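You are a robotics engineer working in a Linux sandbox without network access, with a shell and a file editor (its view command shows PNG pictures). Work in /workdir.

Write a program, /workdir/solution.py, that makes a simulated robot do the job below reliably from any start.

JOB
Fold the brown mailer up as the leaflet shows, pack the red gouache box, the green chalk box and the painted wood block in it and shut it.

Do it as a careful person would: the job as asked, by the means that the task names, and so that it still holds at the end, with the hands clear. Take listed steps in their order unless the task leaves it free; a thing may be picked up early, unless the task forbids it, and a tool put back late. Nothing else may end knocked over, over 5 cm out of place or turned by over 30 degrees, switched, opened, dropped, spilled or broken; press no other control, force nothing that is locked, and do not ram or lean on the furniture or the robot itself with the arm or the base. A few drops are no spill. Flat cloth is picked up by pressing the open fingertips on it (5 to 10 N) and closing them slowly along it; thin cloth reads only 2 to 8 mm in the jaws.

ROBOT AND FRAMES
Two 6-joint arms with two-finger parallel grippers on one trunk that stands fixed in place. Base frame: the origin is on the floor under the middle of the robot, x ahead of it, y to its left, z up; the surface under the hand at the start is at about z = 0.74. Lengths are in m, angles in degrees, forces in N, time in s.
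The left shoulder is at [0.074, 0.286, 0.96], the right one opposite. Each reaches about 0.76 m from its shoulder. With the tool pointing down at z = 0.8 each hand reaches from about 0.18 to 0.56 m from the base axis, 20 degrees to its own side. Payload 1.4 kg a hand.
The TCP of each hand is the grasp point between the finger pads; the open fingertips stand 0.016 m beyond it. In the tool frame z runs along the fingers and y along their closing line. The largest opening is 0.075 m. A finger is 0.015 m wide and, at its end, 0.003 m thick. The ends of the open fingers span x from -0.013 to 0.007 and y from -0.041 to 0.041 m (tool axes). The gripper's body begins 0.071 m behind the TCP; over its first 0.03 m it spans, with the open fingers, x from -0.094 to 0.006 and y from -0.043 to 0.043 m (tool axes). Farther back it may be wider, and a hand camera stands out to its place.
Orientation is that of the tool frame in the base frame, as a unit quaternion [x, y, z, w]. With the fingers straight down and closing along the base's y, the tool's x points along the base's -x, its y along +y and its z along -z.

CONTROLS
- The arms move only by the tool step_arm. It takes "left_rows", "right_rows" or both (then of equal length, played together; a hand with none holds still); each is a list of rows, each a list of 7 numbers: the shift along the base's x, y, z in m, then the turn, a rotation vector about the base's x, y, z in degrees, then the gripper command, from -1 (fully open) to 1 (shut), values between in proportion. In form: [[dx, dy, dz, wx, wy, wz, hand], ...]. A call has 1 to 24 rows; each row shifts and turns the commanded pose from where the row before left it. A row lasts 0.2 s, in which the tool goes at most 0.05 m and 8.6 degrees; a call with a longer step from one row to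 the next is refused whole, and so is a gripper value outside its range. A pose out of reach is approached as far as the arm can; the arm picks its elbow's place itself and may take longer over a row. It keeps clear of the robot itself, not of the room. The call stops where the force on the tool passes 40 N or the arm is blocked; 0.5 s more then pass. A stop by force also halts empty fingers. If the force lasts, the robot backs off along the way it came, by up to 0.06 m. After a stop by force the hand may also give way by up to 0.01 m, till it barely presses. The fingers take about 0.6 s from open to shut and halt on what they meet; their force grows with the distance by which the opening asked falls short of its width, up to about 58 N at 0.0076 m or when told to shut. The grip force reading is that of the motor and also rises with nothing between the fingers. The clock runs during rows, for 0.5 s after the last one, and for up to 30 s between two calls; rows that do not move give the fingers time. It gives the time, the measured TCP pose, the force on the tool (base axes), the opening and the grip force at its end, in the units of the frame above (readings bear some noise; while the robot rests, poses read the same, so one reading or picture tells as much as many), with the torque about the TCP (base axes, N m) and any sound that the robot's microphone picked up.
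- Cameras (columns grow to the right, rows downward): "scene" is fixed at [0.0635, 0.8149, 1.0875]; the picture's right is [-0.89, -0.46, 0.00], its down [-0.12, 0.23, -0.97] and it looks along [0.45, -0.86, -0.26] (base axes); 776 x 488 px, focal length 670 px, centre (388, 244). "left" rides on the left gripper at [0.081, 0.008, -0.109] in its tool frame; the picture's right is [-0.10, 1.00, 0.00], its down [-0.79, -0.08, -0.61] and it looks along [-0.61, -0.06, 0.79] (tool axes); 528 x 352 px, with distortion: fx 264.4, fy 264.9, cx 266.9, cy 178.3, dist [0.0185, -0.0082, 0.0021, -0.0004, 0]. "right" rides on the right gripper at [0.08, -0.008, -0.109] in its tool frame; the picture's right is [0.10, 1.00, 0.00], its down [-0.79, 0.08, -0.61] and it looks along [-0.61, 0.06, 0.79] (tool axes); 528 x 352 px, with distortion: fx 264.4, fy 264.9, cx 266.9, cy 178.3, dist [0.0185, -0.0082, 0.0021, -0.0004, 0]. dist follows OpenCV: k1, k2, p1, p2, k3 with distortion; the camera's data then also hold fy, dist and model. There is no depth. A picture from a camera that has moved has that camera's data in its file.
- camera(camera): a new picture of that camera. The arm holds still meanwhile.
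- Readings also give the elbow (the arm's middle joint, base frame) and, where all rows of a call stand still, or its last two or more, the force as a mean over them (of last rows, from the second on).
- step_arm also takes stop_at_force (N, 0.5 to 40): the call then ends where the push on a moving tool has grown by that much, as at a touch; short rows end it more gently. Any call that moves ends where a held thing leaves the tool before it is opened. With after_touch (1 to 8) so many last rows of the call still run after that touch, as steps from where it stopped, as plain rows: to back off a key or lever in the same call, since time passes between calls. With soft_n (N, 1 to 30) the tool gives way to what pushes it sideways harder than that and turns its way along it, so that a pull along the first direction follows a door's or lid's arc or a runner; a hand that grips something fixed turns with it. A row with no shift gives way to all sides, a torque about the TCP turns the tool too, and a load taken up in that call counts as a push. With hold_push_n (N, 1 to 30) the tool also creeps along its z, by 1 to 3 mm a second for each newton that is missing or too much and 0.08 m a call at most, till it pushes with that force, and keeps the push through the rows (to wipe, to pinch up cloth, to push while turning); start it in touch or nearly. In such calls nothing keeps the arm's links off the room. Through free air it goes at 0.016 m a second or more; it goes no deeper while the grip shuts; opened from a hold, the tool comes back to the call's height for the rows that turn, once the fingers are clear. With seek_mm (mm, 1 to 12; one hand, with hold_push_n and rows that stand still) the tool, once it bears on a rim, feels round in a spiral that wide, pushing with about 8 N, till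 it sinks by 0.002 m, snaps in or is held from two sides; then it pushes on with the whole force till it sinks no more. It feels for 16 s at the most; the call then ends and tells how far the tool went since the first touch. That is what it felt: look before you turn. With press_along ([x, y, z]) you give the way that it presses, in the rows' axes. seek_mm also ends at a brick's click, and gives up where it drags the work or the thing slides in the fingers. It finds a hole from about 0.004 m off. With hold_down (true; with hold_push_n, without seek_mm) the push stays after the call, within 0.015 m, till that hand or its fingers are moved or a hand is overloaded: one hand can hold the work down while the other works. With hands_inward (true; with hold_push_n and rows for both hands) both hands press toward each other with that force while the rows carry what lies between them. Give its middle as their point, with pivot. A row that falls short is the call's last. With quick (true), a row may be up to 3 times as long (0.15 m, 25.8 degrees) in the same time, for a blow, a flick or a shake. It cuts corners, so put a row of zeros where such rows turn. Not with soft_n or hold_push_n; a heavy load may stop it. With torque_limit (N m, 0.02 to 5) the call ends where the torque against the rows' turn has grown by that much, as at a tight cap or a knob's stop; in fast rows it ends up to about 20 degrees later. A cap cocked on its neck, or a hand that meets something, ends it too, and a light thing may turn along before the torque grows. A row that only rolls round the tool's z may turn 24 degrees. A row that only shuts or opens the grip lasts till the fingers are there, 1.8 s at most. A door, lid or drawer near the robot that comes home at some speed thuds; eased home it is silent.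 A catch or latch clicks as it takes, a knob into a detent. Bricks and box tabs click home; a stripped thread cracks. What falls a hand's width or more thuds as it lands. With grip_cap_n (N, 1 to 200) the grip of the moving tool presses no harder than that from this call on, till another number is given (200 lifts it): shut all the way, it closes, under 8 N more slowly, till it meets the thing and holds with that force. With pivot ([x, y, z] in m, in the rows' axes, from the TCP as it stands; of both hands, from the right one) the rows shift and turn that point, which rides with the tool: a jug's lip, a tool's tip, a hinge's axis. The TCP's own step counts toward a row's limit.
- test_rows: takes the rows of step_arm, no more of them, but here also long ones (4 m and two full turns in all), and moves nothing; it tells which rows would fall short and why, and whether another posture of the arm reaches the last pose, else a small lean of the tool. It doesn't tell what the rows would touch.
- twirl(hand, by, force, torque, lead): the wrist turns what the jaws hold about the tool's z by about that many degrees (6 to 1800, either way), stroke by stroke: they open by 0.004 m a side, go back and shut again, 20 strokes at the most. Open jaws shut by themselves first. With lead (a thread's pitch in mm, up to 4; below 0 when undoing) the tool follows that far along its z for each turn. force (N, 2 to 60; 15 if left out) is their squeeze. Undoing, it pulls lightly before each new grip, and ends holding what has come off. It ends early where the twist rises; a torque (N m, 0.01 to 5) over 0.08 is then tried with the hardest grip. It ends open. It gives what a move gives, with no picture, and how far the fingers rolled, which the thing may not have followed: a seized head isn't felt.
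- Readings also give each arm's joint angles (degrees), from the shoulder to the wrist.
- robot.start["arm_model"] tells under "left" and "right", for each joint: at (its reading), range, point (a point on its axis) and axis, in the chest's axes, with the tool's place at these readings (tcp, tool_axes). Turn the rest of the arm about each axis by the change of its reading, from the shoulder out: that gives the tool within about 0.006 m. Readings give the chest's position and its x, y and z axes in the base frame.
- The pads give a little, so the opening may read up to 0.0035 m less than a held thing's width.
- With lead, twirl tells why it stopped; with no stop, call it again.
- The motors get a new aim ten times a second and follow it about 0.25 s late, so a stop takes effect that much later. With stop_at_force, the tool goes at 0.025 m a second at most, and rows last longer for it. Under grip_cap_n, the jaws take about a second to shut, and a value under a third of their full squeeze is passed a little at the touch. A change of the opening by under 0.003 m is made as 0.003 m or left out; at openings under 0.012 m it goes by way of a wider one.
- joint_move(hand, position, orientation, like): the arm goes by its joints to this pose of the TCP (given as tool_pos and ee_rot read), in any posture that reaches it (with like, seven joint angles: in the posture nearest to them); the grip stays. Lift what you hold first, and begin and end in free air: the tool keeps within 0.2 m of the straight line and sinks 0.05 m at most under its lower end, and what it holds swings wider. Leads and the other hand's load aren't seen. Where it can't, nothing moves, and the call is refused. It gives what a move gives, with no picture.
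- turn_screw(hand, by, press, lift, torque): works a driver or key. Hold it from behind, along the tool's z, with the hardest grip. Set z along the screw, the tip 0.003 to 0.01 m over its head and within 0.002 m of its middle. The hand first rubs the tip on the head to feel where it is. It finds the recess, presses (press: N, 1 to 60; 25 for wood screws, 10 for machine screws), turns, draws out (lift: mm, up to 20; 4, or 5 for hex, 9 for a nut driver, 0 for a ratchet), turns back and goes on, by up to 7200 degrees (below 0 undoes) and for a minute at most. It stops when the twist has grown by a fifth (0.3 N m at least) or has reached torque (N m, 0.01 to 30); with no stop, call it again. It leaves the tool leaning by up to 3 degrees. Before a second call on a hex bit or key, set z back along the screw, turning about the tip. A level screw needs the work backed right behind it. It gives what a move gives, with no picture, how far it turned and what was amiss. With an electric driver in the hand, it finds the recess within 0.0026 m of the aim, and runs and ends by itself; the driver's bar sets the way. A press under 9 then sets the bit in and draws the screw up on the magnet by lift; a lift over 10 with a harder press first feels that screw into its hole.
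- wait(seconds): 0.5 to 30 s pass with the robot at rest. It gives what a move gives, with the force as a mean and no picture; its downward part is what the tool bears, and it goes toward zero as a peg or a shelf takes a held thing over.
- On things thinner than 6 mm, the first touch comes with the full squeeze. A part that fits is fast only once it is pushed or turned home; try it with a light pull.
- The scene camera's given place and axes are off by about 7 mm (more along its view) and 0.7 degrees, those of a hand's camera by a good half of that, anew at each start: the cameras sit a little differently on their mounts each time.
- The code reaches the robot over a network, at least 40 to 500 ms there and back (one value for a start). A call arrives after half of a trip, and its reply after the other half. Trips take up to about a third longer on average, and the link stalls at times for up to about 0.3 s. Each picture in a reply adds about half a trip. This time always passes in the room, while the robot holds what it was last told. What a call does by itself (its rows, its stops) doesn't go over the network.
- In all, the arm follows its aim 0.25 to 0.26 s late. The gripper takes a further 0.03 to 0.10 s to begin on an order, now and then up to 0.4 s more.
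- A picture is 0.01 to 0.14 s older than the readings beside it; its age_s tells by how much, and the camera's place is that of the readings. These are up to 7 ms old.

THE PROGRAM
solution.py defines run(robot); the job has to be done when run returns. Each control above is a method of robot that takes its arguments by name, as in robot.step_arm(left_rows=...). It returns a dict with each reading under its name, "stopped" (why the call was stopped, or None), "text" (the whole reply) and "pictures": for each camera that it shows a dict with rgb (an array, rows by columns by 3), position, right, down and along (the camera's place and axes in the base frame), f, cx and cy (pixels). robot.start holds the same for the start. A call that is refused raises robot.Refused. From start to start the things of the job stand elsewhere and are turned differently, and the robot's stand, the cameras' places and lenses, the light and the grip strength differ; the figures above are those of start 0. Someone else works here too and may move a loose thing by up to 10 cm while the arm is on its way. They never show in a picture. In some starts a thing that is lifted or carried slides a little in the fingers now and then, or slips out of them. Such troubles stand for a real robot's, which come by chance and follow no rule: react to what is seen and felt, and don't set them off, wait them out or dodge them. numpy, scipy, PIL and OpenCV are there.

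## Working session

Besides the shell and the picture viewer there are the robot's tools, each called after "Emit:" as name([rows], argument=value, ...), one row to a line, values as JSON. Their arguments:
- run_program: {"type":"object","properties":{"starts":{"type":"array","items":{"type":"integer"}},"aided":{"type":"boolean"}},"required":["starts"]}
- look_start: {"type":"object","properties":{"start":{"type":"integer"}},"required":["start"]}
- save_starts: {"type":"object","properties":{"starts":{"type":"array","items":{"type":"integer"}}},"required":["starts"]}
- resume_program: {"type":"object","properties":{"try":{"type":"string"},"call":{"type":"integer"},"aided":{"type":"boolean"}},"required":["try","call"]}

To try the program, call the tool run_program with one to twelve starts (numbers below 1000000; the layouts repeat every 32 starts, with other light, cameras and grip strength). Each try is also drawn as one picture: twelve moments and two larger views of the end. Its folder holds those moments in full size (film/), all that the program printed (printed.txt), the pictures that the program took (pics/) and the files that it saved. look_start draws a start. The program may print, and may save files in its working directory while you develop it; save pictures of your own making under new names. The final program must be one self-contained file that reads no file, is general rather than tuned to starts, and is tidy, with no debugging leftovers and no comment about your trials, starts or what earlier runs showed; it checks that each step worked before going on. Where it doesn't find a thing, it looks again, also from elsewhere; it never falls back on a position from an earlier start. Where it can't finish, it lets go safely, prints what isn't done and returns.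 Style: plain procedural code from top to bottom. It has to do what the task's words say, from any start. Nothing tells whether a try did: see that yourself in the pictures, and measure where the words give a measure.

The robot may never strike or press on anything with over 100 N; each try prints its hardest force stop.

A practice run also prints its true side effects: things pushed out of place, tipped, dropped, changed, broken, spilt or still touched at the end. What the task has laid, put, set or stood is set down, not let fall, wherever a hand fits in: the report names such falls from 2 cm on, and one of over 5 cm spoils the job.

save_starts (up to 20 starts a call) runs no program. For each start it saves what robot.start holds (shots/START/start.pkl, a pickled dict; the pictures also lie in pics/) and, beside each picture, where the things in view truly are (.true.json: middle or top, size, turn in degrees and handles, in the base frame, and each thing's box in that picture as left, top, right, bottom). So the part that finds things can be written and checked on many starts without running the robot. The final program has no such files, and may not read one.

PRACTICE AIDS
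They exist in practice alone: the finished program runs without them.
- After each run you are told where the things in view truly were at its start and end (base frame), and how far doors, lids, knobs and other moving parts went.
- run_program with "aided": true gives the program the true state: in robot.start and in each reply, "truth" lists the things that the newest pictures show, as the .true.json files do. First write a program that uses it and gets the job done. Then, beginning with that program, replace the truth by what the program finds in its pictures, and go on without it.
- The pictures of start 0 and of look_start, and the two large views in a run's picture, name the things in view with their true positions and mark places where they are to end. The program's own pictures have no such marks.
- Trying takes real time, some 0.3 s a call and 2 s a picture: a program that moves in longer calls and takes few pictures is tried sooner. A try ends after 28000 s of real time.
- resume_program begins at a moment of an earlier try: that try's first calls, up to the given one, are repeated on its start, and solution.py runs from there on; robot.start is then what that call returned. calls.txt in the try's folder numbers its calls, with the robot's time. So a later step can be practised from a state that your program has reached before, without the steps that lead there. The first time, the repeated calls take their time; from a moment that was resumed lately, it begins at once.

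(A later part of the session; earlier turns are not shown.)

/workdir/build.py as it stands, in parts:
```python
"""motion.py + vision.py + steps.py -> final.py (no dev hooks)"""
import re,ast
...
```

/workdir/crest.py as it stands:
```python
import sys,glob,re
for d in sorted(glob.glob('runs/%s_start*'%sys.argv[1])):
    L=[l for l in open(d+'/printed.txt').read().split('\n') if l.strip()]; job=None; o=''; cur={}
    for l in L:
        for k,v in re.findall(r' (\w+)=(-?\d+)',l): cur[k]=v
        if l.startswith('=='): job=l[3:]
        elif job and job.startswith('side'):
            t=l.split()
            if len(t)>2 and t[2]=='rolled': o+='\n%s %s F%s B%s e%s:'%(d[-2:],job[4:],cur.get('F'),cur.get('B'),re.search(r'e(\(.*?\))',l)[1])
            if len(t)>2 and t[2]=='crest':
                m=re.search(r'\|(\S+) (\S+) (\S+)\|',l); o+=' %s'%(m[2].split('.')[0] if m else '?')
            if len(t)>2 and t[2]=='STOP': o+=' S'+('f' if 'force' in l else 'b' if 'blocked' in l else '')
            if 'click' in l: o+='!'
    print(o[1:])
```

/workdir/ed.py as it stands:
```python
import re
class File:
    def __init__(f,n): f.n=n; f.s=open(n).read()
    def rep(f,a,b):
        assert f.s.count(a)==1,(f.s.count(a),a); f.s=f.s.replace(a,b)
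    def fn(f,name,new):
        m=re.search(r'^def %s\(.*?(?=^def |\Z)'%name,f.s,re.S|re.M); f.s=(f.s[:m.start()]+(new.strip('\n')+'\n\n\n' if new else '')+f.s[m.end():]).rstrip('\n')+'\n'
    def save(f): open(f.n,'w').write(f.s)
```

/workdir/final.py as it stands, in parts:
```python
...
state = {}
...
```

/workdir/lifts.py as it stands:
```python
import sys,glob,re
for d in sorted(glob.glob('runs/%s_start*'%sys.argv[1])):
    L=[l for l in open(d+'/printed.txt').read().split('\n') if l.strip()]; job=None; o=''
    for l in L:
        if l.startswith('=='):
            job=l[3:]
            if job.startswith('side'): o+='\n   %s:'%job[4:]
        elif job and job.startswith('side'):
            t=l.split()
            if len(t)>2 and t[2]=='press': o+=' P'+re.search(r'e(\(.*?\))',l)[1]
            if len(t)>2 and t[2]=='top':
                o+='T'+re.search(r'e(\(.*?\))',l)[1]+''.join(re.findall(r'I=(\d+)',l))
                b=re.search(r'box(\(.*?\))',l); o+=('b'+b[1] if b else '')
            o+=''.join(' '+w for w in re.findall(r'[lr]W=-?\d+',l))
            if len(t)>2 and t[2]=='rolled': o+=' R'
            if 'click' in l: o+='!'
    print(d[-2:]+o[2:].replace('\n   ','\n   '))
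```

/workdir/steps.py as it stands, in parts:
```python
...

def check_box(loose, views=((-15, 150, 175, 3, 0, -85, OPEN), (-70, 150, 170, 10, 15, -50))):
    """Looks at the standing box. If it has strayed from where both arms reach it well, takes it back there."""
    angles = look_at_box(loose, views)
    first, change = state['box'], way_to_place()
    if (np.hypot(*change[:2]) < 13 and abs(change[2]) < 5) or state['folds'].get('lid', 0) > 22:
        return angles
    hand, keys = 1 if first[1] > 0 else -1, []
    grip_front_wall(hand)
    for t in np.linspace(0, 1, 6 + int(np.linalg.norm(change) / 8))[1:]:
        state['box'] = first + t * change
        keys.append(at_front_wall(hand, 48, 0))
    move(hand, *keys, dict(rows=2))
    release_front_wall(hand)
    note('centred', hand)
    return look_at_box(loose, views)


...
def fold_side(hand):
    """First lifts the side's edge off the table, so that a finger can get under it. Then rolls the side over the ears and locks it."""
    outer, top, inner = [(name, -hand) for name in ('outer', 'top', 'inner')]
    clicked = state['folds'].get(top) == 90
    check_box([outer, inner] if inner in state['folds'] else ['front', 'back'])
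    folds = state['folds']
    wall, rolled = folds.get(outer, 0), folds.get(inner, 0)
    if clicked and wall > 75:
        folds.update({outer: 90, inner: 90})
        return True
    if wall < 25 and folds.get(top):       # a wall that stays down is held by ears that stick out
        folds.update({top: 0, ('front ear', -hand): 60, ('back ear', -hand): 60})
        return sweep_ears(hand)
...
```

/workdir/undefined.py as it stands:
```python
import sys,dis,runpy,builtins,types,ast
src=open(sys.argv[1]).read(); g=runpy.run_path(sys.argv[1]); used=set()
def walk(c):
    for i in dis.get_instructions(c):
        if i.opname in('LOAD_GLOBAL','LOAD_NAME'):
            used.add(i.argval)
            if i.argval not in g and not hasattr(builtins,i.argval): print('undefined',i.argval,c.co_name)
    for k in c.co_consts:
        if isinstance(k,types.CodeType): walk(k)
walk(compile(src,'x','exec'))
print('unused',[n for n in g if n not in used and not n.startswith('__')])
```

```bash
cd /workdir; grep -v '^$' /tmp/d6.txt | awk '/^== side\+1/,0' | cut -c1-210 | head -48
```

```text
== side+1
202 380 look    {} <>
         agree 835/1 front 82/82 back 88/86 err[-0.1 -3.2 -0.2] 
203 385 hold   r e(1,-1,3) w1 F(-2,-2,24) g50  {rf-1|rO 24} <>
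204 390 press  l e(0,12,-2) w4 F(-3,13,14) g61  {rf-1|rO 26 lf1|table 18} <>
206 397 top    l e(-3,-2,-3) w1 F(0,1,2) g60 lt=9 lI=66 box(0,2,0)  {lf1|table 28 rf-1|rO 39 lf1|lI 28} <>
214 408 look   lt=2 lI=35 box(-1,4,0)  {rf-1|rO 36} <>
         agree 839/1 outer-1 -2/-1 inner-1 39/35 err[ 0.8 -3.8 -0.2] 
215 413 hold   r e(1,-1,3) w1 F(-3,-2,22) g50  {rf-1|rO 22} <>
217 422 in     l e(-4,0,-2) w1 F(-1,0,0) g58 lfe=95 lO=90 lt=6 lI=51  {rf-1|rO 30} <>
218 423 level  l e(-1,-5,3) w1 F(-1,0,1) g61 lt=10 lI=71  {rf-1|rO 21} <>
220 427 drag   r e(-5,-8,-2) w2 F(-3,0,5) g28 B=84 rbe=109 rfe=99 lO=89 box(10,4,6)  {rf-1|rO 23 rf1|rbe 9 rf1|F 6} <>
222 432 stroke r e(0,3,-1) w1 F(2,1,16) g4 F=80 B=81 rbe=95 rfe=83 box(11,5,8)  {rf1|F 18 rf1|rbe 6 rf-1|rfe 16 rf1|rfe 10 rbody|F 5} <>
223 433 rolled l e(-1,-5,1) w1 F(0,0,0) g48 lbe=96 lO=90 lI=119  {rf1|F 9 rf1|rfe 12 rf-1|rfe 8 lf1|lO 7} <lbe|lO 4 lbe|lI 5>
225 438 crest  l e(7,0,2) w5 F(9,-15,-2) g10 lbe=90 lfe=90 lt=55 lI=125 |90.2 55.1 124.6| box(12,5,6)  {lf1|lO 53 lf-1|lI 27 rf1|F 16 rf1|rfe 15 rf-1|rfe 9 rf-1|rO 7 rf1|rO 7 lbody|lt 50} <lfe|lI 145 lbe|lI 116
226 442 crest  l e(7,-7,3) w3 F(3,0,26) g22 lbe=92 lfe=92 lt=63 lI=109 |90.5 63.2 108.9|  {lbody|lt 30 lf1|lO 8 lf-1|lI 5 rf1|F 24 rf1|rfe 15 rf1|rO 8 rf-1|rfe 8 rf-1|rO 13} <lfe|lt 167 lfe|lI 82 lbe|lt 75 lbe|
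227 443 crest  l e(9,-6,5) w4 F(4,-5,23) g19 lbe=90 lfe=90 lt=59 lI=111 |89.3 59.2 110.9|  {lbody|lt 72 lf1|lO 51 lf-1|lI 51 rf1|F 24 rf1|rfe 12 rf-1|rfe 7 rf-1|rO 14 rf1|rO 8} <lfe|lt 163 lfe|lI 101 lbe|lO 11 
228 445 crest  l e(9,0,5) w7 F(-4,7,27) g9 B=82 lt=62 lI=118 |90.0 62.0 118.2| box(14,6,6)  {lbody|lt 44 lf1|lO 40 lf-1|lI 29 rf1|F 27 rf1|rfe 13 rf1|rO 8 rf-1|rfe 6 rf-1|rO 18} <lfe|lt 135 lfe|lI 95 lbe|lO 6 l
229 447 crest  l e(9,4,5) w4 F(-10,-3,37) g16 F=81 lt=69 lI=111 |89.6 69.4 111.0|  {lbody|lt 23 lf1|lO 17 lf-1|lI 21 rf1|F 28 rf1|rfe 6 rf1|rO 4 rf-1|rfe 4 rf-1|rO 14} <lfe|lt 126 lfe|lI 54 lbe|lt 9 lbe|lI 19 l
230 450 crest  l e(8,5,-5) w4 F(6,0,16) g20 lt=62 lI=113 |89.8 61.8 113.3| CLEAR41  {lbody|lt 19 lf1|lO 55 lf-1|lI 48 rf1|F 20 rf1|rfe 5 rf-1|rO 16} <lfe|lt 131 lfe|lI 29 lbe|lt 13 lbe|lI 18>
231 451 crest  l e(6,5,-7) w5 F(5,-5,3) g9 lt=59 lI=121 |90.0 59.0 121.0| box(12,9,6)  {lbody|lt 24 lf1|lO 59 lf-1|lI 42 rf1|F 21 rf1|rfe 6 rf1|rO 6 rf-1|rfe 6 rf-1|rO 20} <lfe|lt 101 lfe|lI 72 lbe|lt 75 lbe|lI
232 455 crest  l e(3,0,-6) w3 F(5,-1,20) g18 lt=63 lI=115 |89.8 62.6 114.6|  {lf1|lO 6 lf-1|lI 4 rf1|F 24 rf1|rfe 5 rf1|rO 8 rf-1|rfe 9 rf-1|rO 26 lbody|lt 23} <lfe|lt 75 lfe|lI 37 lbe|lt 76 lbe|lI 26 lbe|lO 4>
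233 457 crest  l e(4,-2,-5) w4 F(5,-4,18) g18 lI=108 |89.3 63.2 107.9|  {lbody|lt 47 lf1|lO 52 lf-1|lI 48 rf1|F 17 rf1|rfe 5 rf-1|rfe 7 rf-1|rO 12} <lfe|lt 112 lfe|lI 31 lbe|lt 38 lbe|lI 15>
234 459 crest  l e(5,4,-5) w7 F(2,-3,17) g9 lt=66 lI=114 |89.8 66.5 113.7|  {lbody|lt 29 lf1|lO 34 lf-1|lI 38 rf1|F 23 rf1|rfe 6 rf-1|rfe 6 rf-1|rO 13} <lfe|lt 77 lfe|lI 43 lbe|lI 28 lbe|lt 24>
235 461 crest  l e(5,6,-5) w4 F(5,-1,20) g17 |89.8 66.4 113.8|  {lbody|lt 18 lf1|lO 15 lf-1|lI 19 rf1|F 19 rf1|rfe 5 rf-1|rfe 5 rf-1|rO 9} <lfe|lt 94 lfe|lI 27 lbe|lt 30 lbe|lI 13>
236 463 crest  l e(5,9,-6) w3 F(4,1,18) g20 lt=64 lI=112 |89.9 64.1 111.7| CLEAR43  {lbody|lt 19 lf1|lO 55 lf-1|lI 48 rf1|F 13 rf1|rfe 6 rf-1|rfe 9 rf-1|rO 13} <lfe|lt 98 lfe|lI 22 lbe|lt 42 lbe|lI 13>
237 465 crest  l e(3,10,-8) w5 F(5,-5,9) g9 lI=117 |89.4 63.6 116.9| box(10,14,6)  {lbody|lt 38 lf1|lO 58 lf-1|lI 74 rf1|F 17 rf1|rfe 5 rf-1|rfe 13 rf-1|rO 22 rf1|rO 5} <lfe|lt 64 lfe|lI 71 lbe|lt 32 lbe|lI 56 
238 468 crest  l e(1,7,-6) w2 F(4,-2,21) g18 lt=68 lI=111 |89.8 68.2 111.4|  {lbody|lt 25 lf1|lO 11 lf-1|lI 6 rf1|F 19 rf1|rfe 8 rf-1|rfe 15 rf-1|rO 24} <lfe|lt 52 lfe|lI 30 lbe|lt 28 lbe|lI 32>
239 470 crest  l e(3,2,-6) w4 F(5,-3,20) g19 lt=66 lI=105 |89.2 66.0 105.4|  {lbody|lt 39 lf1|lO 55 lf-1|lI 46 rf1|F 22 rf1|rfe 7 rf1|rO 4 rf-1|rfe 13 rf-1|rO 24} <lfe|lt 91 lfe|lI 32 lbe|lt 26 lbe|lI 15>
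240 472 crest  l e(4,8,-6) w7 F(-4,10,31) g9 lt=68 lI=112 |89.9 67.9 112.3|  {lbody|lt 31 lf1|lO 27 lf-1|lI 29 rf1|F 20 rf1|rfe 8 rf-1|rfe 17 rf-1|rO 18} <lfe|lt 106 lfe|lI 31 lbe|lI 25 lbe|lt 16>
241 474 crest  l e(3,11,-8) w4 F(4,5,17) g17 |89.8 66.7 113.4| box(11,13,7)  {lbody|lt 21 lf1|lO 17 lf-1|lI 18 rf1|F 18 rf1|rfe 8 rf-1|rfe 16 rf-1|rO 14} <lfe|lt 99 lfe|lI 22 lbe|lt 28 lbe|lI 10>
242 476 crest  l e(3,14,-8) w4 F(5,1,18) g20 lt=62 lI=114 |90.3 61.8 114.4| CLEAR43  {lbody|lt 20 lf1|lO 56 lf-1|lI 47 rf1|F 17 rf1|rfe 8 rf-1|rfe 15 rf-1|rO 18} <lfe|lt 105 lfe|lI 17 lbe|lt 30 lbe|lI 12>
244 483 left   l e(0,2,-1) w0 F(0,0,0) g0 r e(-1,2,-1) w1 F(0,0,0) g7 F=79 B=81 lO=55 lt=38 lI=74 box(11,9,7) CLEAR33  {lbody|lt 17 lf1|lO 5 rf1|F 18 rf1|rfe 8 rf-1|rfe 16 rf-1|rO 21} <lfe|lt 29 lfe|lI 8 lbe|lt
250 489 look   box(0,4,0)  {} <>
         agree 717/1 outer-1 54/55 inner-1 78/74 err[-0.3 -3.7  0.2] 
252 494 front  l e(6,-13,18) w4 F(2,2,9) g11 F=93 B=90 lbe=140 lfe=153 lO=83 lt=25 lI=87  {lf1|lI 27 lf-1|F 31} <lfe|lI 36 lbe|lI 8 rfe|rO 40>
Trying again: the fingers missed the front wall
264 512 look   F=85 B=85 lbe=103 lfe=103 lO=55 lI=79 box(-1,3,0)  {lf1|lI 51 lf-1|F 59 lf1|F 12} <rfe|rO 74 lfe|lI 73 lbe|lI 9>
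         agree 772/1 outer-1 55/55 inner-1 72/79 err[ 1.  -3.2 -0.3] 
266 518 front  l e(4,-11,18) w3 F(-5,6,17) g12 F=93 lfe=143 lO=82 lI=88  {lf1|lI 29 lf-1|F 35} <lfe|lI 45 lbe|lI 5 rfe|rO 48>
Trying again: the fingers missed the front wall
278 536 look   F=85 lfe=103 lO=55 lI=79  {lf1|lI 51 lf-1|F 59 lf1|F 14} <rfe|rO 77 lfe|lI 82>
         agree 745/1 outer-1 55/55 inner-1 72/79 err[ 1.1 -3.1 -0.3] 
280 543 front  l e(5,-10,18) w3 F(-6,7,18) g14 F=92 B=92 Lid=0 lbe=142 lfe=116 lO=81 lt=30 lI=84 box(-2,3,1)  {lf1|lI 40 lf-1|F 41} <lfe|lI 9 lbe|lI 61 base|rbe 8 rfe|rO 36 lW|lI 11 base|lfe 11>
Trying again: the fingers missed the front wall
304 575 look   F=84 B=84 lbe=103 lfe=103 lO=55 lI=79 box(0,4,0)  {lf1|lI 60 lf-1|F 58} <base|lfe 15 base|rbe 12 rfe|rO 53 lW|lI 15 lbe|lI 93>
         agree 712/1 outer-1 54/55 inner-1 78/79 err[ 0.3 -3.6 -0.3] 
306 581 front  l e(6,-11,18) w4 F(-6,6,17) g14 F=92 B=92 lbe=143 lfe=112 lO=81 lI=84 lW=3  {lf1|lI 38 lf-1|F 39} <lfe|lI 6 lbe|lI 59 base|rbe 9 rfe|rO 30 lW|lI 11 base|lfe 14>
```

```bash
cd /workdir; cat > p.py <<'E'
from ed import File
f=File('steps.py')
f.rep("(-70, 150, 170, 10, 15, -50))):\n    \"\"\"Looks at the standing box. If it has strayed from where both arms reach it well, takes it back there.\"\"\"",
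      "(-70, 150, 170, 10, 15, -50)), hand=None):\n    \"\"\"Looks at the standing box. If it has strayed from where both arms reach it well, this hand or the nearer one takes it back there.\"\"\"")
f.rep("hand, keys = 1 if first[1] > 0 else -1, []","hand, keys = hand or (1 if first[1] > 0 else -1), []")
f.rep("check_box([outer, inner] if inner in state['folds'] else ['front', 'back'])","check_box([outer, inner] if inner in state['folds'] else ['front', 'back'], hand=-hand)")
f.save()
E
python3 p.py; python3 build.py; python3 undefined.py final.py
```

```text
1546 lines, longest 180
unused ['run']
```

Emit:
run_program(starts=[80,81,82,83,84,85,86,87,88,89,90,71], aided=true)

```text
start 80: the program ran to its end; ended at 1035 s after 497 calls; force stops 0; side effects: none; picture: runs/066_start80/film.png
truly, at the start (base frame, m): brown mailer middle [0.368, 0.065, 0.741], turned -55.0 degrees; red gouache box middle [0.314, -0.229, 0.748], turned -128.0 degrees; brown mailer inside top [0.371, 0.067, 0.743], turned -55.0 degrees; green chalk box middle [0.434, -0.251, 0.748], turned -171.0 degrees; painted wood block middle [0.351, 0.447, 0.748], turned 16.0 degrees; brown mailer right front ear middle [0.36, -0.079, 0.741], turned to -0.0 degrees (shut 90.0, open 0.0); brown mailer right wall top middle [0.462, -0.069, 0.741], turned to 0.0 degrees (shut 90.0, open 0.0); brown mailer right inner wall middle [0.484, -0.099, 0.741], turned to 0.0 degrees (shut 90.0, open 0.0); brown mailer right outer wall middle [0.44, -0.038, 0.741], turned to -0.0 degrees (shut 90.0, open 0.0); brown mailer left outer wall middle [0.296, 0.167, 0.741], turned to -0.0 degrees (shut 90.0, open 0.0); brown mailer left wall top middle [0.274, 0.198, 0.741],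 turned to 0.0 degrees (shut 90.0, open 0.0); brown mailer left front ear middle [0.23, 0.105, 0.741], turned to -0.0 degrees (shut 90.0, open 0.0); brown mailer left back ear middle [0.377, 0.208, 0.741], turned to 0.0 degrees (shut 90.0, open 0.0); brown mailer left inner wall middle [0.253, 0.229, 0.741], turned to 0.0 degrees (shut 90.0, open 0.0); brown mailer front wall middle [0.294, 0.013, 0.741], turned to 0.0 degrees (shut 90.0, open 0.0); brown mailer back wall middle [0.443, 0.117, 0.741], turned to -0.0 degrees (shut 90.0, open 0.0)
truly, at the end (base frame, m): brown mailer left wall top middle [0.401, 0.088, 0.81], turned to 92.7 degrees (shut 90.0, open 0.0); brown mailer right wall top middle [0.391, -0.087, 0.81], turned to 93.0 degrees (shut 90.0, open 0.0); brown mailer left front ear middle [0.369, 0.089, 0.775], turned to 89.5 degrees (shut 90.0, open 0.0); brown mailer left outer wall middle [0.401, 0.091, 0.776], turned to 89.6 degrees (shut 90.0, open 0.0); brown mailer right outer wall middle [0.391, -0.091, 0.776], turned to 89.6 degrees (shut 90.0, open 0.0); brown mailer left inner wall middle [0.401, 0.084, 0.776], turned to 86.7 degrees (shut 90.0, open 0.0); brown mailer left lid wing middle [0.402, 0.076, 0.783], turned to 97.8 degrees (shut 90.0, open 0.0); brown mailer right lid wing middle [0.393, -0.076, 0.783], turned to 97.9 degrees (shut 90.0, open 0.0); brown mailer lid middle [0.396, 0.0, 0.808], turned to 91.5 degrees (shut 90.0, open 0.0); yellow cloth middle [0.577, -0.475, 0.761], its own corners [[0.519, -0.45, 0.741], [0.549, -0.56, 0.741], [0.608, -0.565, 0.741], [0.672, -0.363, 0.741]], 27% lying open; brown mailer front wall middle [0.339, 0.003, 0.776], turned to 89.4 degrees (shut 90.0, open 0.0); brown mailer back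 wall middle [0.452, -0.003, 0.776], turned to 90.9 degrees (shut 90.0, open 0.0)
truly, parts that move: brown mailer right front ear turns from 90 (shut) to 0 (open) degrees: -0 at the start, -5.7 to 170.1 on the way, 89.5 at the end; brown mailer right wall top turns from 90 (shut) to 0 (open) degrees: 0 at the start, -2.9 to 94.1 on the way, 93 at the end; brown mailer right inner wall turns from 90 (shut) to 0 (open) degrees: 0 at the start, 0 to 133.1 on the way, 86.4 at the end; brown mailer right outer wall turns from 90 (shut) to 0 (open) degrees: -0 at the start, -0 to 90.4 on the way, 89.6 at the end; brown mailer left outer wall turns from 90 (shut) to 0 (open) degrees: -0 at the start, -0 to 93.6 on the way, 89.6 at the end; brown mailer left wall top turns from 90 (shut) to 0 (open) degrees: 0 at the start, -1 to 93.3 on the way, 92.7 at the end; brown mailer left front ear turns from 90 (shut) to 0 (open) degrees: -0 at the start, -5.7 to 172 on the way, 89.5 at the end; brown mailer left back ear turns from 90 (shut) to 0 (open) degrees: 0 at the start, -14.2 to 155.1 on the way, 89.5 at the end

start 81: the program ran to its end; ended at 958 s after 453 calls; force stops 1, the hardest at 45 N; side effects: none; picture: runs/066_start81/film.png
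truly, at the start (base frame, m): brown mailer middle [0.397, 0.11, 0.741], turned -23.0 degrees; red gouache box middle [0.337, -0.212, 0.748], turned 77.0 degrees; brown mailer inside top [0.398, 0.114, 0.743], turned -23.0 degrees; green chalk box middle [0.421, -0.168, 0.748], turned 123.0 degrees; painted wood block middle [0.332, 0.448, 0.748], turned -81.0 degrees; brown mailer left back ear middle [0.327, 0.236, 0.741], turned to 0.0 degrees (shut 90.0, open 0.0); brown mailer left outer wall middle [0.281, 0.158, 0.741], turned to -0.0 degrees (shut 90.0, open 0.0); brown mailer back wall middle [0.432, 0.194, 0.741], turned to -0.0 degrees (shut 90.0, open 0.0); brown mailer left wall top middle [0.246, 0.173, 0.741], turned to 0.0 degrees (shut 90.0, open 0.0); brown mailer left lid wing middle [0.369, 0.317, 0.741], turned to 0.0 degrees (shut 90.0, open 0.0); brown mailer front wall middle [0.362, 0.026, 0.741], turned to 0.0 degrees (shut 90.0, open 0.0); brown mailer left inner wall middle [0.211, 0.187, 0.741], turned to 0.0 degrees (shut 90.0, open 0.0); brown mailer left front ear middle [0.258, 0.07, 0.741], turned to -0.0 degrees (shut 90.0, open 0.0); brown mailer lid middle [0.466, 0.277, 0.741], turned to -0.0 degrees (shut 90.0, open 0.0); brown mailer right front ear middle [0.466, -0.016, 0.741], turned to -0.0 degrees (shut 90.0, open 0.0); brown mailer right back ear middle [0.535, 0.15, 0.741], turned to 0.0 degrees (shut 90.0, open 0.0)
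truly, at the end (base frame, m): brown mailer right wall top middle [0.391, -0.092, 0.81], turned to 93.0 degrees (shut 90.0, open 0.0); brown mailer left wall top middle [0.405, 0.083, 0.811], turned to 84.7 degrees (shut 90.0, open 0.0); brown mailer right outer wall middle [0.39, -0.095, 0.776], turned to 89.6 degrees (shut 90.0, open 0.0); brown mailer left front ear middle [0.373, 0.086, 0.775], turned to 89.5 degrees (shut 90.0, open 0.0); brown mailer right lid wing middle [0.393, -0.08, 0.783], turned to 97.9 degrees (shut 90.0, open 0.0); brown mailer left outer wall middle [0.405, 0.086, 0.776], turned to 89.6 degrees (shut 90.0, open 0.0); brown mailer left inner wall middle [0.404, 0.079, 0.777], turned to 94.7 degrees (shut 90.0, open 0.0); brown mailer left lid wing middle [0.405, 0.071, 0.783], turned to 97.7 degrees (shut 90.0, open 0.0); yellow cloth middle [0.577, -0.425, 0.761], its own corners [[0.519, -0.4, 0.741], [0.549, -0.51, 0.741], [0.608, -0.515, 0.741], [0.672, -0.312, 0.741]], 27% lying open; brown mailer lid middle [0.398, -0.004, 0.808], turned to 91.5 degrees (shut 90.0, open 0.0); brown mailer front wall middle [0.341, 0.0, 0.776], turned to 89.4 degrees (shut 90.0, open 0.0); brown mailer back wall middle [0.453, -0.009, 0.776], turned to 90.9 degrees (shut 90.0, open 0.0)
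truly, parts that move: brown mailer left back ear turns from 90 (shut) to 0 (open) degrees: 0 at the start, -9.7 to 158 on the way, 89.5 at the end; brown mailer left outer wall turns from 90 (shut) to 0 (open) degrees: -0 at the start, -0 to 93.6 on the way, 89.6 at the end; brown mailer back wall turns from 90 (shut) to 0 (open) degrees: -0 at the start, -0 to 139.8 on the way, 90.9 at the end; brown mailer left wall top turns from 90 (shut) to 0 (open) degrees: 0 at the start, -1.6 to 85.9 on the way, 84.7 at the end; brown mailer left lid wing turns from 90 (shut) to 0 (open) degrees: 0 at the start, 0 to 172 on the way, 97.7 at the end; brown mailer front wall turns from 90 (shut) to 0 (open) degrees: 0 at the start, 0 to 135.5 on the way, 89.4 at the end; brown mailer left inner wall turns from 90 (shut) to 0 (open) degrees: 0 at the start, 0 to 124.4 on the way, 94.7 at the end; brown mailer left front ear turns from 90 (shut) to 0 (open) degrees: -0 at the start, -2 to 170.3 on the way, 89.5 at the end

start 82: the program ran to its end; ended at 1033 s after 480 calls; force stops 0; side effects: none; picture: runs/066_start82/film.png
truly, at the start (base frame, m): brown mailer middle [0.299, 0.093, 0.741], turned -104.0 degrees; red gouache box middle [0.241, -0.254, 0.748], turned -80.0 degrees; brown mailer inside top [0.303, 0.092, 0.743], turned -104.0 degrees; green chalk box middle [0.439, -0.213, 0.748], turned 93.0 degrees; painted wood block middle [0.315, 0.423, 0.748], turned 130.0 degrees; brown mailer right inner wall middle [0.25, -0.101, 0.741], turned to 0.0 degrees (shut 90.0, open 0.0); brown mailer right wall top middle [0.259, -0.065, 0.741], turned to 0.0 degrees (shut 90.0, open 0.0); brown mailer right back ear middle [0.358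, -0.038, 0.741], turned to 0.0 degrees (shut 90.0, open 0.0); brown mailer right outer wall middle [0.268, -0.028, 0.741], turned to -0.0 degrees (shut 90.0, open 0.0); brown mailer left outer wall middle [0.33, 0.215, 0.741], turned to -0.0 degrees (shut 90.0, open 0.0); brown mailer left wall top middle [0.339, 0.252, 0.741], turned to 0.0 degrees (shut 90.0, open 0.0); brown mailer right lid wing middle [0.448, -0.053, 0.741], turned to 0.0 degrees (shut 90.0, open 0.0); brown mailer left inner wall middle [0.349, 0.288, 0.741], turned to 0.0 degrees (shut 90.0, open 0.0); brown mailer left back ear middle [0.414, 0.181, 0.741], turned to 0.0 degrees (shut 90.0, open 0.0); brown mailer left front ear middle [0.24, 0.225, 0.741], turned to -0.0 degrees (shut 90.0, open 0.0); brown mailer back wall middle [0.388, 0.071, 0.741], turned to -0.0 degrees (shut 90.0, open 0.0)
truly, at the end (base frame, m): brown mailer left wall top middle [0.4, 0.091, 0.811], turned to 85.2 degrees (shut 90.0, open 0.0); brown mailer right wall top middle [0.392, -0.084, 0.81], turned to 92.8 degrees (shut 90.0, open 0.0); brown mailer left front ear middle [0.368, 0.093, 0.775], turned to 89.5 degrees (shut 90.0, open 0.0); brown mailer left outer wall middle [0.4, 0.095, 0.776], turned to 89.6 degrees (shut 90.0, open 0.0); brown mailer left inner wall middle [0.399, 0.087, 0.777], turned to 94.1 degrees (shut 90.0, open 0.0); brown mailer right outer wall middle [0.392, -0.087, 0.776], turned to 89.6 degrees (shut 90.0, open 0.0); brown mailer left lid wing middle [0.401, 0.079, 0.783], turned to 98.2 degrees (shut 90.0, open 0.0); brown mailer right inner wall middle [0.392, -0.08, 0.776], turned to 86.6 degrees (shut 90.0, open 0.0); brown mailer right lid wing middle [0.394, -0.072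, 0.783], turned to 98.0 degrees (shut 90.0, open 0.0); yellow cloth middle [0.527, -0.475, 0.761], its own corners [[0.469, -0.45, 0.741], [0.499, -0.56, 0.741], [0.558, -0.565, 0.741], [0.622, -0.362, 0.741]], 27% lying open; brown mailer lid middle [0.396, 0.004, 0.808], turned to 91.4 degrees (shut 90.0, open 0.0); brown mailer front wall middle [0.339, 0.006, 0.776], turned to 89.3 degrees (shut 90.0, open 0.0); brown mailer back wall middle [0.452, 0.001, 0.776], turned to 91.0 degrees (shut 90.0, open 0.0)
truly, parts that move: brown mailer right inner wall turns from 90 (shut) to 0 (open) degrees: 0 at the start, -0.1 to 136.2 on the way, 86.6 at the end; brown mailer right wall top turns from 90 (shut) to 0 (open) degrees: 0 at the start, -1.1 to 94 on the way, 92.8 at the end; brown mailer right back ear turns from 90 (shut) to 0 (open) degrees: 0 at the start, -13.7 to 151.8 on the way, 89.5 at the end; brown mailer right outer wall turns from 90 (shut) to 0 (open) degrees: -0 at the start, -0 to 90.4 on the way, 89.6 at the end; brown mailer left outer wall turns from 90 (shut) to 0 (open) degrees: -0 at the start, -0 to 93 on the way, 89.6 at the end; brown mailer left wall top turns from 90 (shut) to 0 (open) degrees: 0 at the start, -0.6 to 86.7 on the way, 85.2 at the end; brown mailer right lid wing turns from 90 (shut) to 0 (open) degrees: 0 at the start, 0 to 172 on the way, 98 at the end; brown mailer left inner wall turns from 90 (shut) to 0 (open) degrees: 0 at the start, 0 to 126 on the way, 94.1 at the end

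start 83: the program ran to its end; ended at 1017 s after 497 calls; force stops 0; side effects: none; picture: runs/066_start83/film.png
truly, at the start (base frame, m): brown mailer middle [0.408, 0.02, 0.741], turned -92.0 degrees; red gouache box middle [0.306, -0.337, 0.748], turned -98.0 degrees; brown mailer inside top [0.412, 0.02, 0.743], turned -92.0 degrees; green chalk box middle [0.552, -0.372, 0.748], turned -66.0 degrees; painted wood block middle [0.466, 0.36, 0.748], turned -122.0 degrees; brown mailer left front ear middle [0.323, 0.136, 0.741], turned to -0.0 degrees (shut 90.0, open 0.0); brown mailer right inner wall middle [0.4, -0.18, 0.741], turned to 0.0 degrees (shut 90.0, open 0.0); brown mailer front wall middle [0.318, 0.024, 0.741], turned to 0.0 degrees (shut 90.0, open 0.0); brown mailer left outer wall middle [0.413, 0.146, 0.741], turned to -0.0 degrees (shut 90.0, open 0.0); brown mailer right wall top middle [0.402, -0.143, 0.741], turned to 0.0 degrees (shut 90.0, open 0.0); brown mailer left wall top middle [0.414, 0.183, 0.741], turned to 0.0 degrees (shut 90.0, open 0.0); brown mailer right front ear middle [0.314, -0.089, 0.741], turned to -0.0 degrees (shut 90.0, open 0.0); brown mailer right outer wall middle [0.403, -0.105, 0.741], turned to -0.0 degrees (shut 90.0, open 0.0); brown mailer left inner wall middle [0.416, 0.221, 0.741], turned to 0.0 degrees (shut 90.0, open 0.0); brown mailer left back ear middle [0.502, 0.129, 0.741], turned to 0.0 degrees (shut 90.0, open 0.0); brown mailer back wall middle [0.499, 0.017, 0.741], turned to -0.0 degrees (shut 90.0, open 0.0)
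truly, at the end (base frame, m): brown mailer right wall top middle [0.405, -0.087, 0.811], turned to 88.0 degrees (shut 90.0, open 0.0); brown mailer left wall top middle [0.422, 0.088, 0.811], turned to 88.4 degrees (shut 90.0, open 0.0); brown mailer left front ear middle [0.39, 0.091, 0.775], turned to 89.5 degrees (shut 90.0, open 0.0); brown mailer right outer wall middle [0.404, -0.09, 0.776], turned to 89.6 degrees (shut 90.0, open 0.0); brown mailer left outer wall middle [0.422, 0.091, 0.776], turned to 89.6 degrees (shut 90.0, open 0.0); brown mailer right lid wing middle [0.407, -0.076, 0.783], turned to 97.0 degrees (shut 90.0, open 0.0); brown mailer left inner wall middle [0.421, 0.084, 0.777], turned to 91.0 degrees (shut 90.0, open 0.0); brown mailer left lid wing middle [0.422, 0.076, 0.783], turned to 97.0 degrees (shut 90.0, open 0.0); brown mailer lid middle [0.414, 0.0, 0.808], turned to 91.5 degrees (shut 90.0, open 0.0); brown mailer front wall middle [0.356, 0.006, 0.776], turned to 89.4 degrees (shut 90.0, open 0.0); brown mailer back wall middle [0.469, -0.005, 0.776], turned to 90.9 degrees (shut 90.0, open 0.0); yellow cloth middle [0.627, -0.575, 0.761], its own corners [[0.569, -0.55, 0.741], [0.599, -0.66, 0.741], [0.658, -0.665, 0.741], [0.722, -0.463, 0.741]], 27% lying open; blue t-shirt middle [0.631, 0.588, 0.772], its own corners (two of the hem, then the upper outer ends) [[0.636, 0.509, 0.741], [0.627, 0.581, 0.741], [0.729, 0.637, 0.741], [0.554, 0.533, 0.741]], the middle of its top edge [0.653, 0.672, 0.745], 21% lying open
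truly, parts that move: brown mailer left front ear turns from 90 (shut) to 0 (open) degrees: -0 at the start, -10.2 to 169.9 on the way, 89.5 at the end; brown mailer right inner wall turns from 90 (shut) to 0 (open) degrees: 0 at the start, 0 to 132.9 on the way, 91.4 at the end; brown mailer front wall turns from 90 (shut) to 0 (open) degrees: 0 at the start, 0 to 137.6 on the way, 89.4 at the end; brown mailer left outer wall turns from 90 (shut) to 0 (open) degrees: -0 at the start, -0 to 93.5 on the way, 89.6 at the end; brown mailer right wall top turns from 90 (shut) to 0 (open) degrees: 0 at the start, -0.1 to 88.4 on the way, 88 at the end; brown mailer left wall top turns from 90 (shut) to 0 (open) degrees: 0 at the start, -2.3 to 89 on the way, 88.4 at the end; brown mailer right front ear turns from 90 (shut) to 0 (open) degrees: -0 at the start, -5.3 to 167.8 on the way, 89.5 at the end; brown mailer right outer wall turns from 90 (shut) to 0 (open) degrees: -0 at the start, -0 to 90.4 on the way, 89.6 at the end

start 84: the program ran to its end; ended at 923 s after 454 calls; force stops 0; side effects: none; picture: runs/066_start84/film.png
truly, at the start (base frame, m): brown mailer middle [0.437, -0.085, 0.741], turned -70.0 degrees; red gouache box middle [0.35, -0.359, 0.748], turned 59.0 degrees; brown mailer inside top [0.441, -0.084, 0.743], turned -70.0 degrees; green chalk box middle [0.529, -0.394, 0.748], turned -30.0 degrees; painted wood block middle [0.481, 0.25, 0.748], turned 129.0 degrees; brown mailer left front ear middle [0.314, -0.011, 0.741], turned to -0.0 degrees (shut 90.0, open 0.0); brown mailer left inner wall middle [0.368, 0.103, 0.741], turned to 0.0 degrees (shut 90.0, open 0.0); brown mailer left wall top middle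 [0.38, 0.068, 0.741], turned to 0.0 degrees (shut 90.0, open 0.0); brown mailer left outer wall middle [0.394, 0.032, 0.741], turned to -0.0 degrees (shut 90.0, open 0.0); brown mailer right front ear middle [0.392, -0.222, 0.741], turned to -0.0 degrees (shut 90.0, open 0.0); brown mailer front wall middle [0.352, -0.117, 0.741], turned to 0.0 degrees (shut 90.0, open 0.0); brown mailer left back ear middle [0.482, 0.051, 0.741], turned to 0.0 degrees (shut 90.0, open 0.0); brown mailer right outer wall middle [0.481, -0.203, 0.741], turned to -0.0 degrees (shut 90.0, open 0.0); brown mailer right wall top middle [0.494, -0.239, 0.741], turned to 0.0 degrees (shut 90.0, open 0.0); brown mailer right inner wall middle [0.507, -0.273, 0.741], turned to 0.0 degrees (shut 90.0, open 0.0); brown mailer back wall middle [0.523, -0.054, 0.741], turned to -0.0 degrees (shut 90.0, open 0.0)
truly, at the end (base frame, m): brown mailer right wall top middle [0.376, -0.092, 0.81], turned to 93.1 degrees (shut 90.0, open 0.0); brown mailer left wall top middle [0.4, 0.082, 0.811], turned to 84.5 degrees (shut 90.0, open 0.0); brown mailer right outer wall middle [0.376, -0.096, 0.776], turned to 89.6 degrees (shut 90.0, open 0.0); brown mailer right lid wing middle [0.379, -0.081, 0.783], turned to 97.3 degrees (shut 90.0, open 0.0); brown mailer left front ear middle [0.369, 0.086, 0.775], turned to 89.5 degrees (shut 90.0, open 0.0); brown mailer left outer wall middle [0.401, 0.085, 0.776], turned to 89.6 degrees (shut 90.0, open 0.0); brown mailer left inner wall middle [0.4, 0.078, 0.777], turned to 94.9 degrees (shut 90.0, open 0.0); brown mailer left lid wing middle [0.4, 0.07, 0.783], turned to 97.7 degrees (shut 90.0, open 0.0); brown mailer lid middle [0.388, -0.005,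 0.808], turned to 91.4 degrees (shut 90.0, open 0.0); brown mailer front wall middle [0.332, 0.002, 0.776], turned to 89.3 degrees (shut 90.0, open 0.0); brown mailer back wall middle [0.443, -0.013, 0.776], turned to 91.0 degrees (shut 90.0, open 0.0); blue t-shirt middle [0.631, 0.538, 0.772], its own corners (two of the hem, then the upper outer ends) [[0.635, 0.459, 0.741], [0.627, 0.531, 0.741], [0.729, 0.587, 0.741], [0.554, 0.483, 0.741]], the middle of its top edge [0.653, 0.622, 0.745], 21% lying open
truly, parts that move: brown mailer left front ear turns from 90 (shut) to 0 (open) degrees: -0 at the start, -7 to 171.6 on the way, 89.5 at the end; brown mailer left inner wall turns from 90 (shut) to 0 (open) degrees: 0 at the start, 0 to 128.8 on the way, 94.9 at the end; brown mailer left wall top turns from 90 (shut) to 0 (open) degrees: 0 at the start, -1.1 to 85.8 on the way, 84.5 at the end; brown mailer left outer wall turns from 90 (shut) to 0 (open) degrees: -0 at the start, -0 to 93.1 on the way, 89.6 at the end; brown mailer right front ear turns from 90 (shut) to 0 (open) degrees: -0 at the start, -7 to 172 on the way, 89.5 at the end; brown mailer front wall turns from 90 (shut) to 0 (open) degrees: 0 at the start, 0 to 138.5 on the way, 89.3 at the end; brown mailer left back ear turns from 90 (shut) to 0 (open) degrees: 0 at the start, -0.8 to 151.6 on the way, 89.5 at the end; brown mailer right outer wall turns from 90 (shut) to 0 (open) degrees: -0 at the start, -0 to 90.4 on the way, 89.6 at the end

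start 85: the program ran to its end; ended at 937 s after 463 calls; force stops 0; side effects: none; picture: runs/066_start85/film.png
truly, at the start (base frame, m): brown mailer middle [0.332, 0.041, 0.741], turned -87.0 degrees; red gouache box middle [0.261, -0.343, 0.748], turned 9.0 degrees; brown mailer inside top [0.336, 0.042, 0.743], turned -87.0 degrees; green chalk box middle [0.43, -0.35, 0.748], turned -45.0 degrees; painted wood block middle [0.371, 0.339, 0.748], turned -80.0 degrees; brown mailer left outer wall middle [0.325, 0.167, 0.741], turned to -0.0 degrees (shut 90.0, open 0.0); brown mailer left front ear middle [0.236, 0.149, 0.741], turned to -0.0 degrees (shut 90.0, open 0.0); brown mailer left wall top middle [0.323, 0.204, 0.741], turned to 0.0 degrees (shut 90.0, open 0.0); brown mailer left back ear middle [0.415, 0.158, 0.741], turned to 0.0 degrees (shut 90.0, open 0.0); brown mailer front wall middle [0.241, 0.037, 0.741], turned to 0.0 degrees (shut 90.0, open 0.0); brown mailer left inner wall middle [0.321, 0.242, 0.741], turned to 0.0 degrees (shut 90.0, open 0.0); brown mailer back wall middle [0.423, 0.046, 0.741], turned to -0.0 degrees (shut 90.0, open 0.0); brown mailer right inner wall middle [0.342, -0.159, 0.741], turned to 0.0 degrees (shut 90.0, open 0.0); brown mailer right wall top middle [0.34, -0.122, 0.741], turned to 0.0 degrees (shut 90.0, open 0.0); brown mailer right outer wall middle [0.338, -0.084, 0.741], turned to -0.0 degrees (shut 90.0, open 0.0); brown mailer right front ear middle [0.248, -0.076, 0.741], turned to -0.0 degrees (shut 90.0, open 0.0)
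truly, at the end (base frame, m): brown mailer right wall top middle [0.398, -0.091, 0.811], turned to 85.9 degrees (shut 90.0, open 0.0); brown mailer left wall top middle [0.409, 0.084, 0.811], turned to 85.6 degrees (shut 90.0, open 0.0); brown mailer left front ear middle [0.377, 0.086, 0.775], turned to 89.5 degrees (shut 90.0, open 0.0); brown mailer right outer wall middle [0.398, -0.095, 0.776], turned to 89.6 degrees (shut 90.0, open 0.0); brown mailer left outer wall middle [0.409, 0.087, 0.776], turned to 89.6 degrees (shut 90.0, open 0.0); brown mailer right inner wall middle [0.398, -0.088, 0.777], turned to 93.5 degrees (shut 90.0, open 0.0); brown mailer left inner wall middle [0.408, 0.08, 0.777], turned to 93.7 degrees (shut 90.0, open 0.0); brown mailer right lid wing middle [0.4, -0.08, 0.783], turned to 97.2 degrees (shut 90.0, open 0.0); brown mailer left lid wing middle [0.409, 0.072, 0.783], turned to 97.5 degrees (shut 90.0, open 0.0); brown mailer lid middle [0.404, -0.004, 0.808], turned to 91.3 degrees (shut 90.0, open 0.0); brown mailer front wall middle [0.347, 0.0, 0.776], turned to 89.3 degrees (shut 90.0, open 0.0); brown mailer tuck flap middle [0.35, -0.001, 0.775], turned to 88.3 degrees (shut 90.0, open 0.0); brown mailer back wall middle [0.459, -0.007, 0.776], turned to 91.1 degrees (shut 90.0, open 0.0); yellow cloth middle [0.527, -0.575, 0.761], its own corners [[0.469, -0.55, 0.741], [0.499, -0.66, 0.741], [0.558, -0.665, 0.741], [0.622, -0.463, 0.741]], 27% lying open; blue t-shirt middle [0.531, 0.588, 0.772], its own corners (two of the hem, then the upper outer ends) [[0.536, 0.509, 0.741], [0.527, 0.581, 0.741], [0.629, 0.637, 0.741], [0.454, 0.533, 0.741]], the middle of its top edge [0.553, 0.672, 0.745], 21% lying open
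truly, parts that move: brown mailer left outer wall turns from 90 (shut) to 0 (open) degrees: -0 at the start, -0 to 92.3 on the way, 89.6 at the end; brown mailer left front ear turns from 90 (shut) to 0 (open) degrees: -0 at the start, -4 to 172 on the way, 89.5 at the end; brown mailer left wall top turns from 90 (shut) to 0 (open) degrees: 0 at the start, -1.7 to 86.9 on the way, 85.6 at the end; brown mailer left back ear turns from 90 (shut) to 0 (open) degrees: 0 at the start, -17.7 to 160.1 on the way, 89.5 at the end; brown mailer front wall turns from 90 (shut) to 0 (open) degrees: 0 at the start, 0 to 136.8 on the way, 89.3 at the end; brown mailer left inner wall turns from 90 (shut) to 0 (open) degrees: 0 at the start, 0 to 122.9 on the way, 93.7 at the end; brown mailer back wall turns from 90 (shut) to 0 (open) degrees: -0 at the start, -0 to 143 on the way, 91.1 at the end; brown mailer right inner wall turns from 90 (shut) to 0 (open) degrees: 0 at the start, 0 to 135.8 on the way, 93.5 at the end

start 86: the program ran to its end; ended at 1119 s after 547 calls; force stops 1, the hardest at 40 N; side effects: none; picture: runs/066_start86/film.png
truly, at the start (base frame, m): brown mailer middle [0.5, 0.079, 0.741], turned -136.0 degrees; red gouache box middle [0.36, -0.296, 0.748], turned 22.0 degrees; brown mailer inside top [0.503, 0.076, 0.743], turned -136.0 degrees; green chalk box middle [0.593, -0.301, 0.748], turned -74.0 degrees; painted wood block middle [0.478, 0.335, 0.748], turned -82.0 degrees; brown mailer right front ear middle [0.357, 0.065, 0.741], turned to -0.0 degrees (shut 90.0, open 0.0); brown mailer right inner wall middle [0.356, -0.06, 0.741], turned to 0.0 degrees (shut 90.0, open 0.0); brown mailer right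 wall top middle [0.382, -0.035, 0.741], turned to 0.0 degrees (shut 90.0, open 0.0); brown mailer front wall middle [0.437, 0.144, 0.741], turned to 0.0 degrees (shut 90.0, open 0.0); brown mailer right outer wall middle [0.41, -0.008, 0.741], turned to -0.0 degrees (shut 90.0, open 0.0); brown mailer right back ear middle [0.481, -0.064, 0.741], turned to 0.0 degrees (shut 90.0, open 0.0); brown mailer left front ear middle [0.518, 0.222, 0.741], turned to -0.0 degrees (shut 90.0, open 0.0); brown mailer right lid wing middle [0.55, -0.124, 0.741], turned to 0.0 degrees (shut 90.0, open 0.0); brown mailer back wall middle [0.563, 0.014, 0.741], turned to -0.0 degrees (shut 90.0, open 0.0); brown mailer left outer wall middle [0.59, 0.166, 0.741], turned to -0.0 degrees (shut 90.0, open 0.0); brown mailer left wall top middle [0.617, 0.193, 0.741], turned to 0.0 degrees (shut 90.0, open 0.0)
truly, at the end (base frame, m): brown mailer right wall top middle [0.397, -0.097, 0.811], turned to 85.0 degrees (shut 90.0, open 0.0); brown mailer left wall top middle [0.407, 0.078, 0.81], turned to 92.9 degrees (shut 90.0, open 0.0); brown mailer right outer wall middle [0.397, -0.1, 0.776], turned to 89.6 degrees (shut 90.0, open 0.0); brown mailer right inner wall middle [0.397, -0.093, 0.777], turned to 94.4 degrees (shut 90.0, open 0.0); brown mailer right lid wing middle [0.399, -0.085, 0.783], turned to 97.6 degrees (shut 90.0, open 0.0); brown mailer left front ear middle [0.375, 0.08, 0.775], turned to 89.5 degrees (shut 90.0, open 0.0); brown mailer left outer wall middle [0.407, 0.081, 0.776], turned to 89.6 degrees (shut 90.0, open 0.0); brown mailer left inner wall middle [0.407, 0.074, 0.776], turned to 86.5 degrees (shut 90.0, open 0.0); brown mailer left lid wing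 middle [0.408, 0.067, 0.783], turned to 97.3 degrees (shut 90.0, open 0.0); brown mailer lid middle [0.402, -0.009, 0.808], turned to 91.3 degrees (shut 90.0, open 0.0); brown mailer front wall middle [0.345, -0.006, 0.776], turned to 89.3 degrees (shut 90.0, open 0.0); brown mailer back wall middle [0.458, -0.012, 0.776], turned to 91.1 degrees (shut 90.0, open 0.0)
truly, parts that move: brown mailer right front ear turns from 90 (shut) to 0 (open) degrees: -0 at the start, -4.5 to 168.9 on the way, 89.5 at the end; brown mailer right inner wall turns from 90 (shut) to 0 (open) degrees: 0 at the start, 0 to 131.7 on the way, 94.4 at the end; brown mailer right wall top turns from 90 (shut) to 0 (open) degrees: 0 at the start, -1.5 to 85.3 on the way, 85 at the end; brown mailer front wall turns from 90 (shut) to 0 (open) degrees: 0 at the start, 0 to 137.1 on the way, 89.3 at the end; brown mailer right outer wall turns from 90 (shut) to 0 (open) degrees: -0 at the start, -0 to 90.4 on the way, 89.6 at the end; brown mailer right back ear turns from 90 (shut) to 0 (open) degrees: 0 at the start, -6.1 to 151.7 on the way, 89.5 at the end; brown mailer left front ear turns from 90 (shut) to 0 (open) degrees: -0 at the start, -4.5 to 171.3 on the way, 89.5 at the end; brown mailer right lid wing turns from 90 (shut) to 0 (open) degrees: 0 at the start, -0.2 to 172 on the way, 97.6 at the end

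start 87: the program ran to its end; ended at 1182 s after 591 calls; force stops 0; side effects: none; picture: runs/066_start87/film.png
truly, at the start (base frame, m): brown mailer middle [0.32, 0.168, 0.741], turned -131.0 degrees; red gouache box middle [0.222, -0.162, 0.748], turned -136.0 degrees; brown mailer inside top [0.323, 0.165, 0.743], turned -131.0 degrees; green chalk box middle [0.351, -0.154, 0.748], turned -6.0 degrees; painted wood block middle [0.287, 0.491, 0.748], turned -59.0 degrees; brown mailer right back ear middle [0.315, 0.024, 0.741], turned to 0.0 degrees (shut 90.0, open 0.0); brown mailer left front ear middle [0.326, 0.312, 0.741], turned to -0.0 degrees (shut 90.0, open 0.0); brown mailer front wall middle [0.252, 0.227, 0.741], turned to 0.0 degrees (shut 90.0, open 0.0); brown mailer right wall top middle [0.214, 0.044, 0.741], turned to 0.0 degrees (shut 90.0, open 0.0); brown mailer right outer wall middle [0.239, 0.073, 0.741], turned to -0.0 degrees (shut 90.0, open 0.0); brown mailer right inner wall middle [0.19, 0.016, 0.741], turned to 0.0 degrees (shut 90.0, open 0.0); brown mailer right lid wing middle [0.388, -0.03, 0.741], turned to 0.0 degrees (shut 90.0, open 0.0); brown mailer left outer wall middle [0.402, 0.263, 0.741], turned to -0.0 degrees (shut 90.0, open 0.0); brown mailer back wall middle [0.39, 0.108, 0.741], turned to -0.0 degrees (shut 90.0, open 0.0); brown mailer left wall top middle [0.427, 0.292, 0.741], turned to 0.0 degrees (shut 90.0, open 0.0); brown mailer right front ear middle [0.179, 0.141, 0.741], turned to -0.0 degrees (shut 90.0, open 0.0)
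truly, at the end (base frame, m): brown mailer right wall top middle [0.389, -0.087, 0.81], turned to 93.1 degrees (shut 90.0, open 0.0); brown mailer left wall top middle [0.406, 0.088, 0.811], turned to 85.1 degrees (shut 90.0, open 0.0); brown mailer right outer wall middle [0.389, -0.09, 0.776], turned to 89.6 degrees (shut 90.0, open 0.0); brown mailer left front ear middle [0.375, 0.091, 0.775], turned to 89.5 degrees (shut 90.0, open 0.0); yellow cloth middle [0.527, -0.428, 0.76], its own corners [[0.469, -0.4, 0.741], [0.5, -0.511, 0.741], [0.56, -0.518, 0.741], [0.621, -0.313, 0.741]], 27% lying open; brown mailer left outer wall middle [0.407, 0.091, 0.776], turned to 89.6 degrees (shut 90.0, open 0.0); brown mailer right inner wall middle [0.39, -0.083, 0.776], turned to 86.3 degrees (shut 90.0, open 0.0); brown mailer right lid wing middle [0.392, -0.075, 0.783], turned to 98.1 degrees (shut 90.0, open 0.0); brown mailer left inner wall middle [0.406, 0.084, 0.777], turned to 94.3 degrees (shut 90.0, open 0.0); brown mailer left lid wing middle [0.407, 0.076, 0.783], turned to 97.6 degrees (shut 90.0, open 0.0); brown mailer lid middle [0.398, 0.001, 0.808], turned to 91.3 degrees (shut 90.0, open 0.0); brown mailer front wall middle [0.341, 0.006, 0.776], turned to 89.3 degrees (shut 90.0, open 0.0); brown mailer back wall middle [0.453, -0.005, 0.776], turned to 91.1 degrees (shut 90.0, open 0.0)
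truly, parts that move: brown mailer right back ear turns from 90 (shut) to 0 (open) degrees: 0 at the start, -0.8 to 149.9 on the way, 89.5 at the end; brown mailer left front ear turns from 90 (shut) to 0 (open) degrees: -0 at the start, -6.7 to 170.6 on the way, 89.5 at the end; brown mailer front wall turns from 90 (shut) to 0 (open) degrees: 0 at the start, 0 to 138.3 on the way, 89.3 at the end; brown mailer right wall top turns from 90 (shut) to 0 (open) degrees: 0 at the start, 0 to 93.4 on the way, 93.1 at the end; brown mailer right outer wall turns from 90 (shut) to 0 (open) degrees: -0 at the start, -0 to 90.4 on the way, 89.6 at the end; brown mailer right inner wall turns from 90 (shut) to 0 (open) degrees: 0 at the start, 0 to 131.8 on the way, 86.3 at the end; brown mailer right lid wing turns from 90 (shut) to 0 (open) degrees: 0 at the start, -0.1 to 172 on the way, 98.1 at the end; brown mailer left outer wall turns from 90 (shut) to 0 (open) degrees: -0 at the start, -0 to 92.1 on the way, 89.6 at the end

start 88: the program ran to its end; ended at 1028 s after 456 calls; force stops 0; side effects: none; picture: runs/066_start88/film.png
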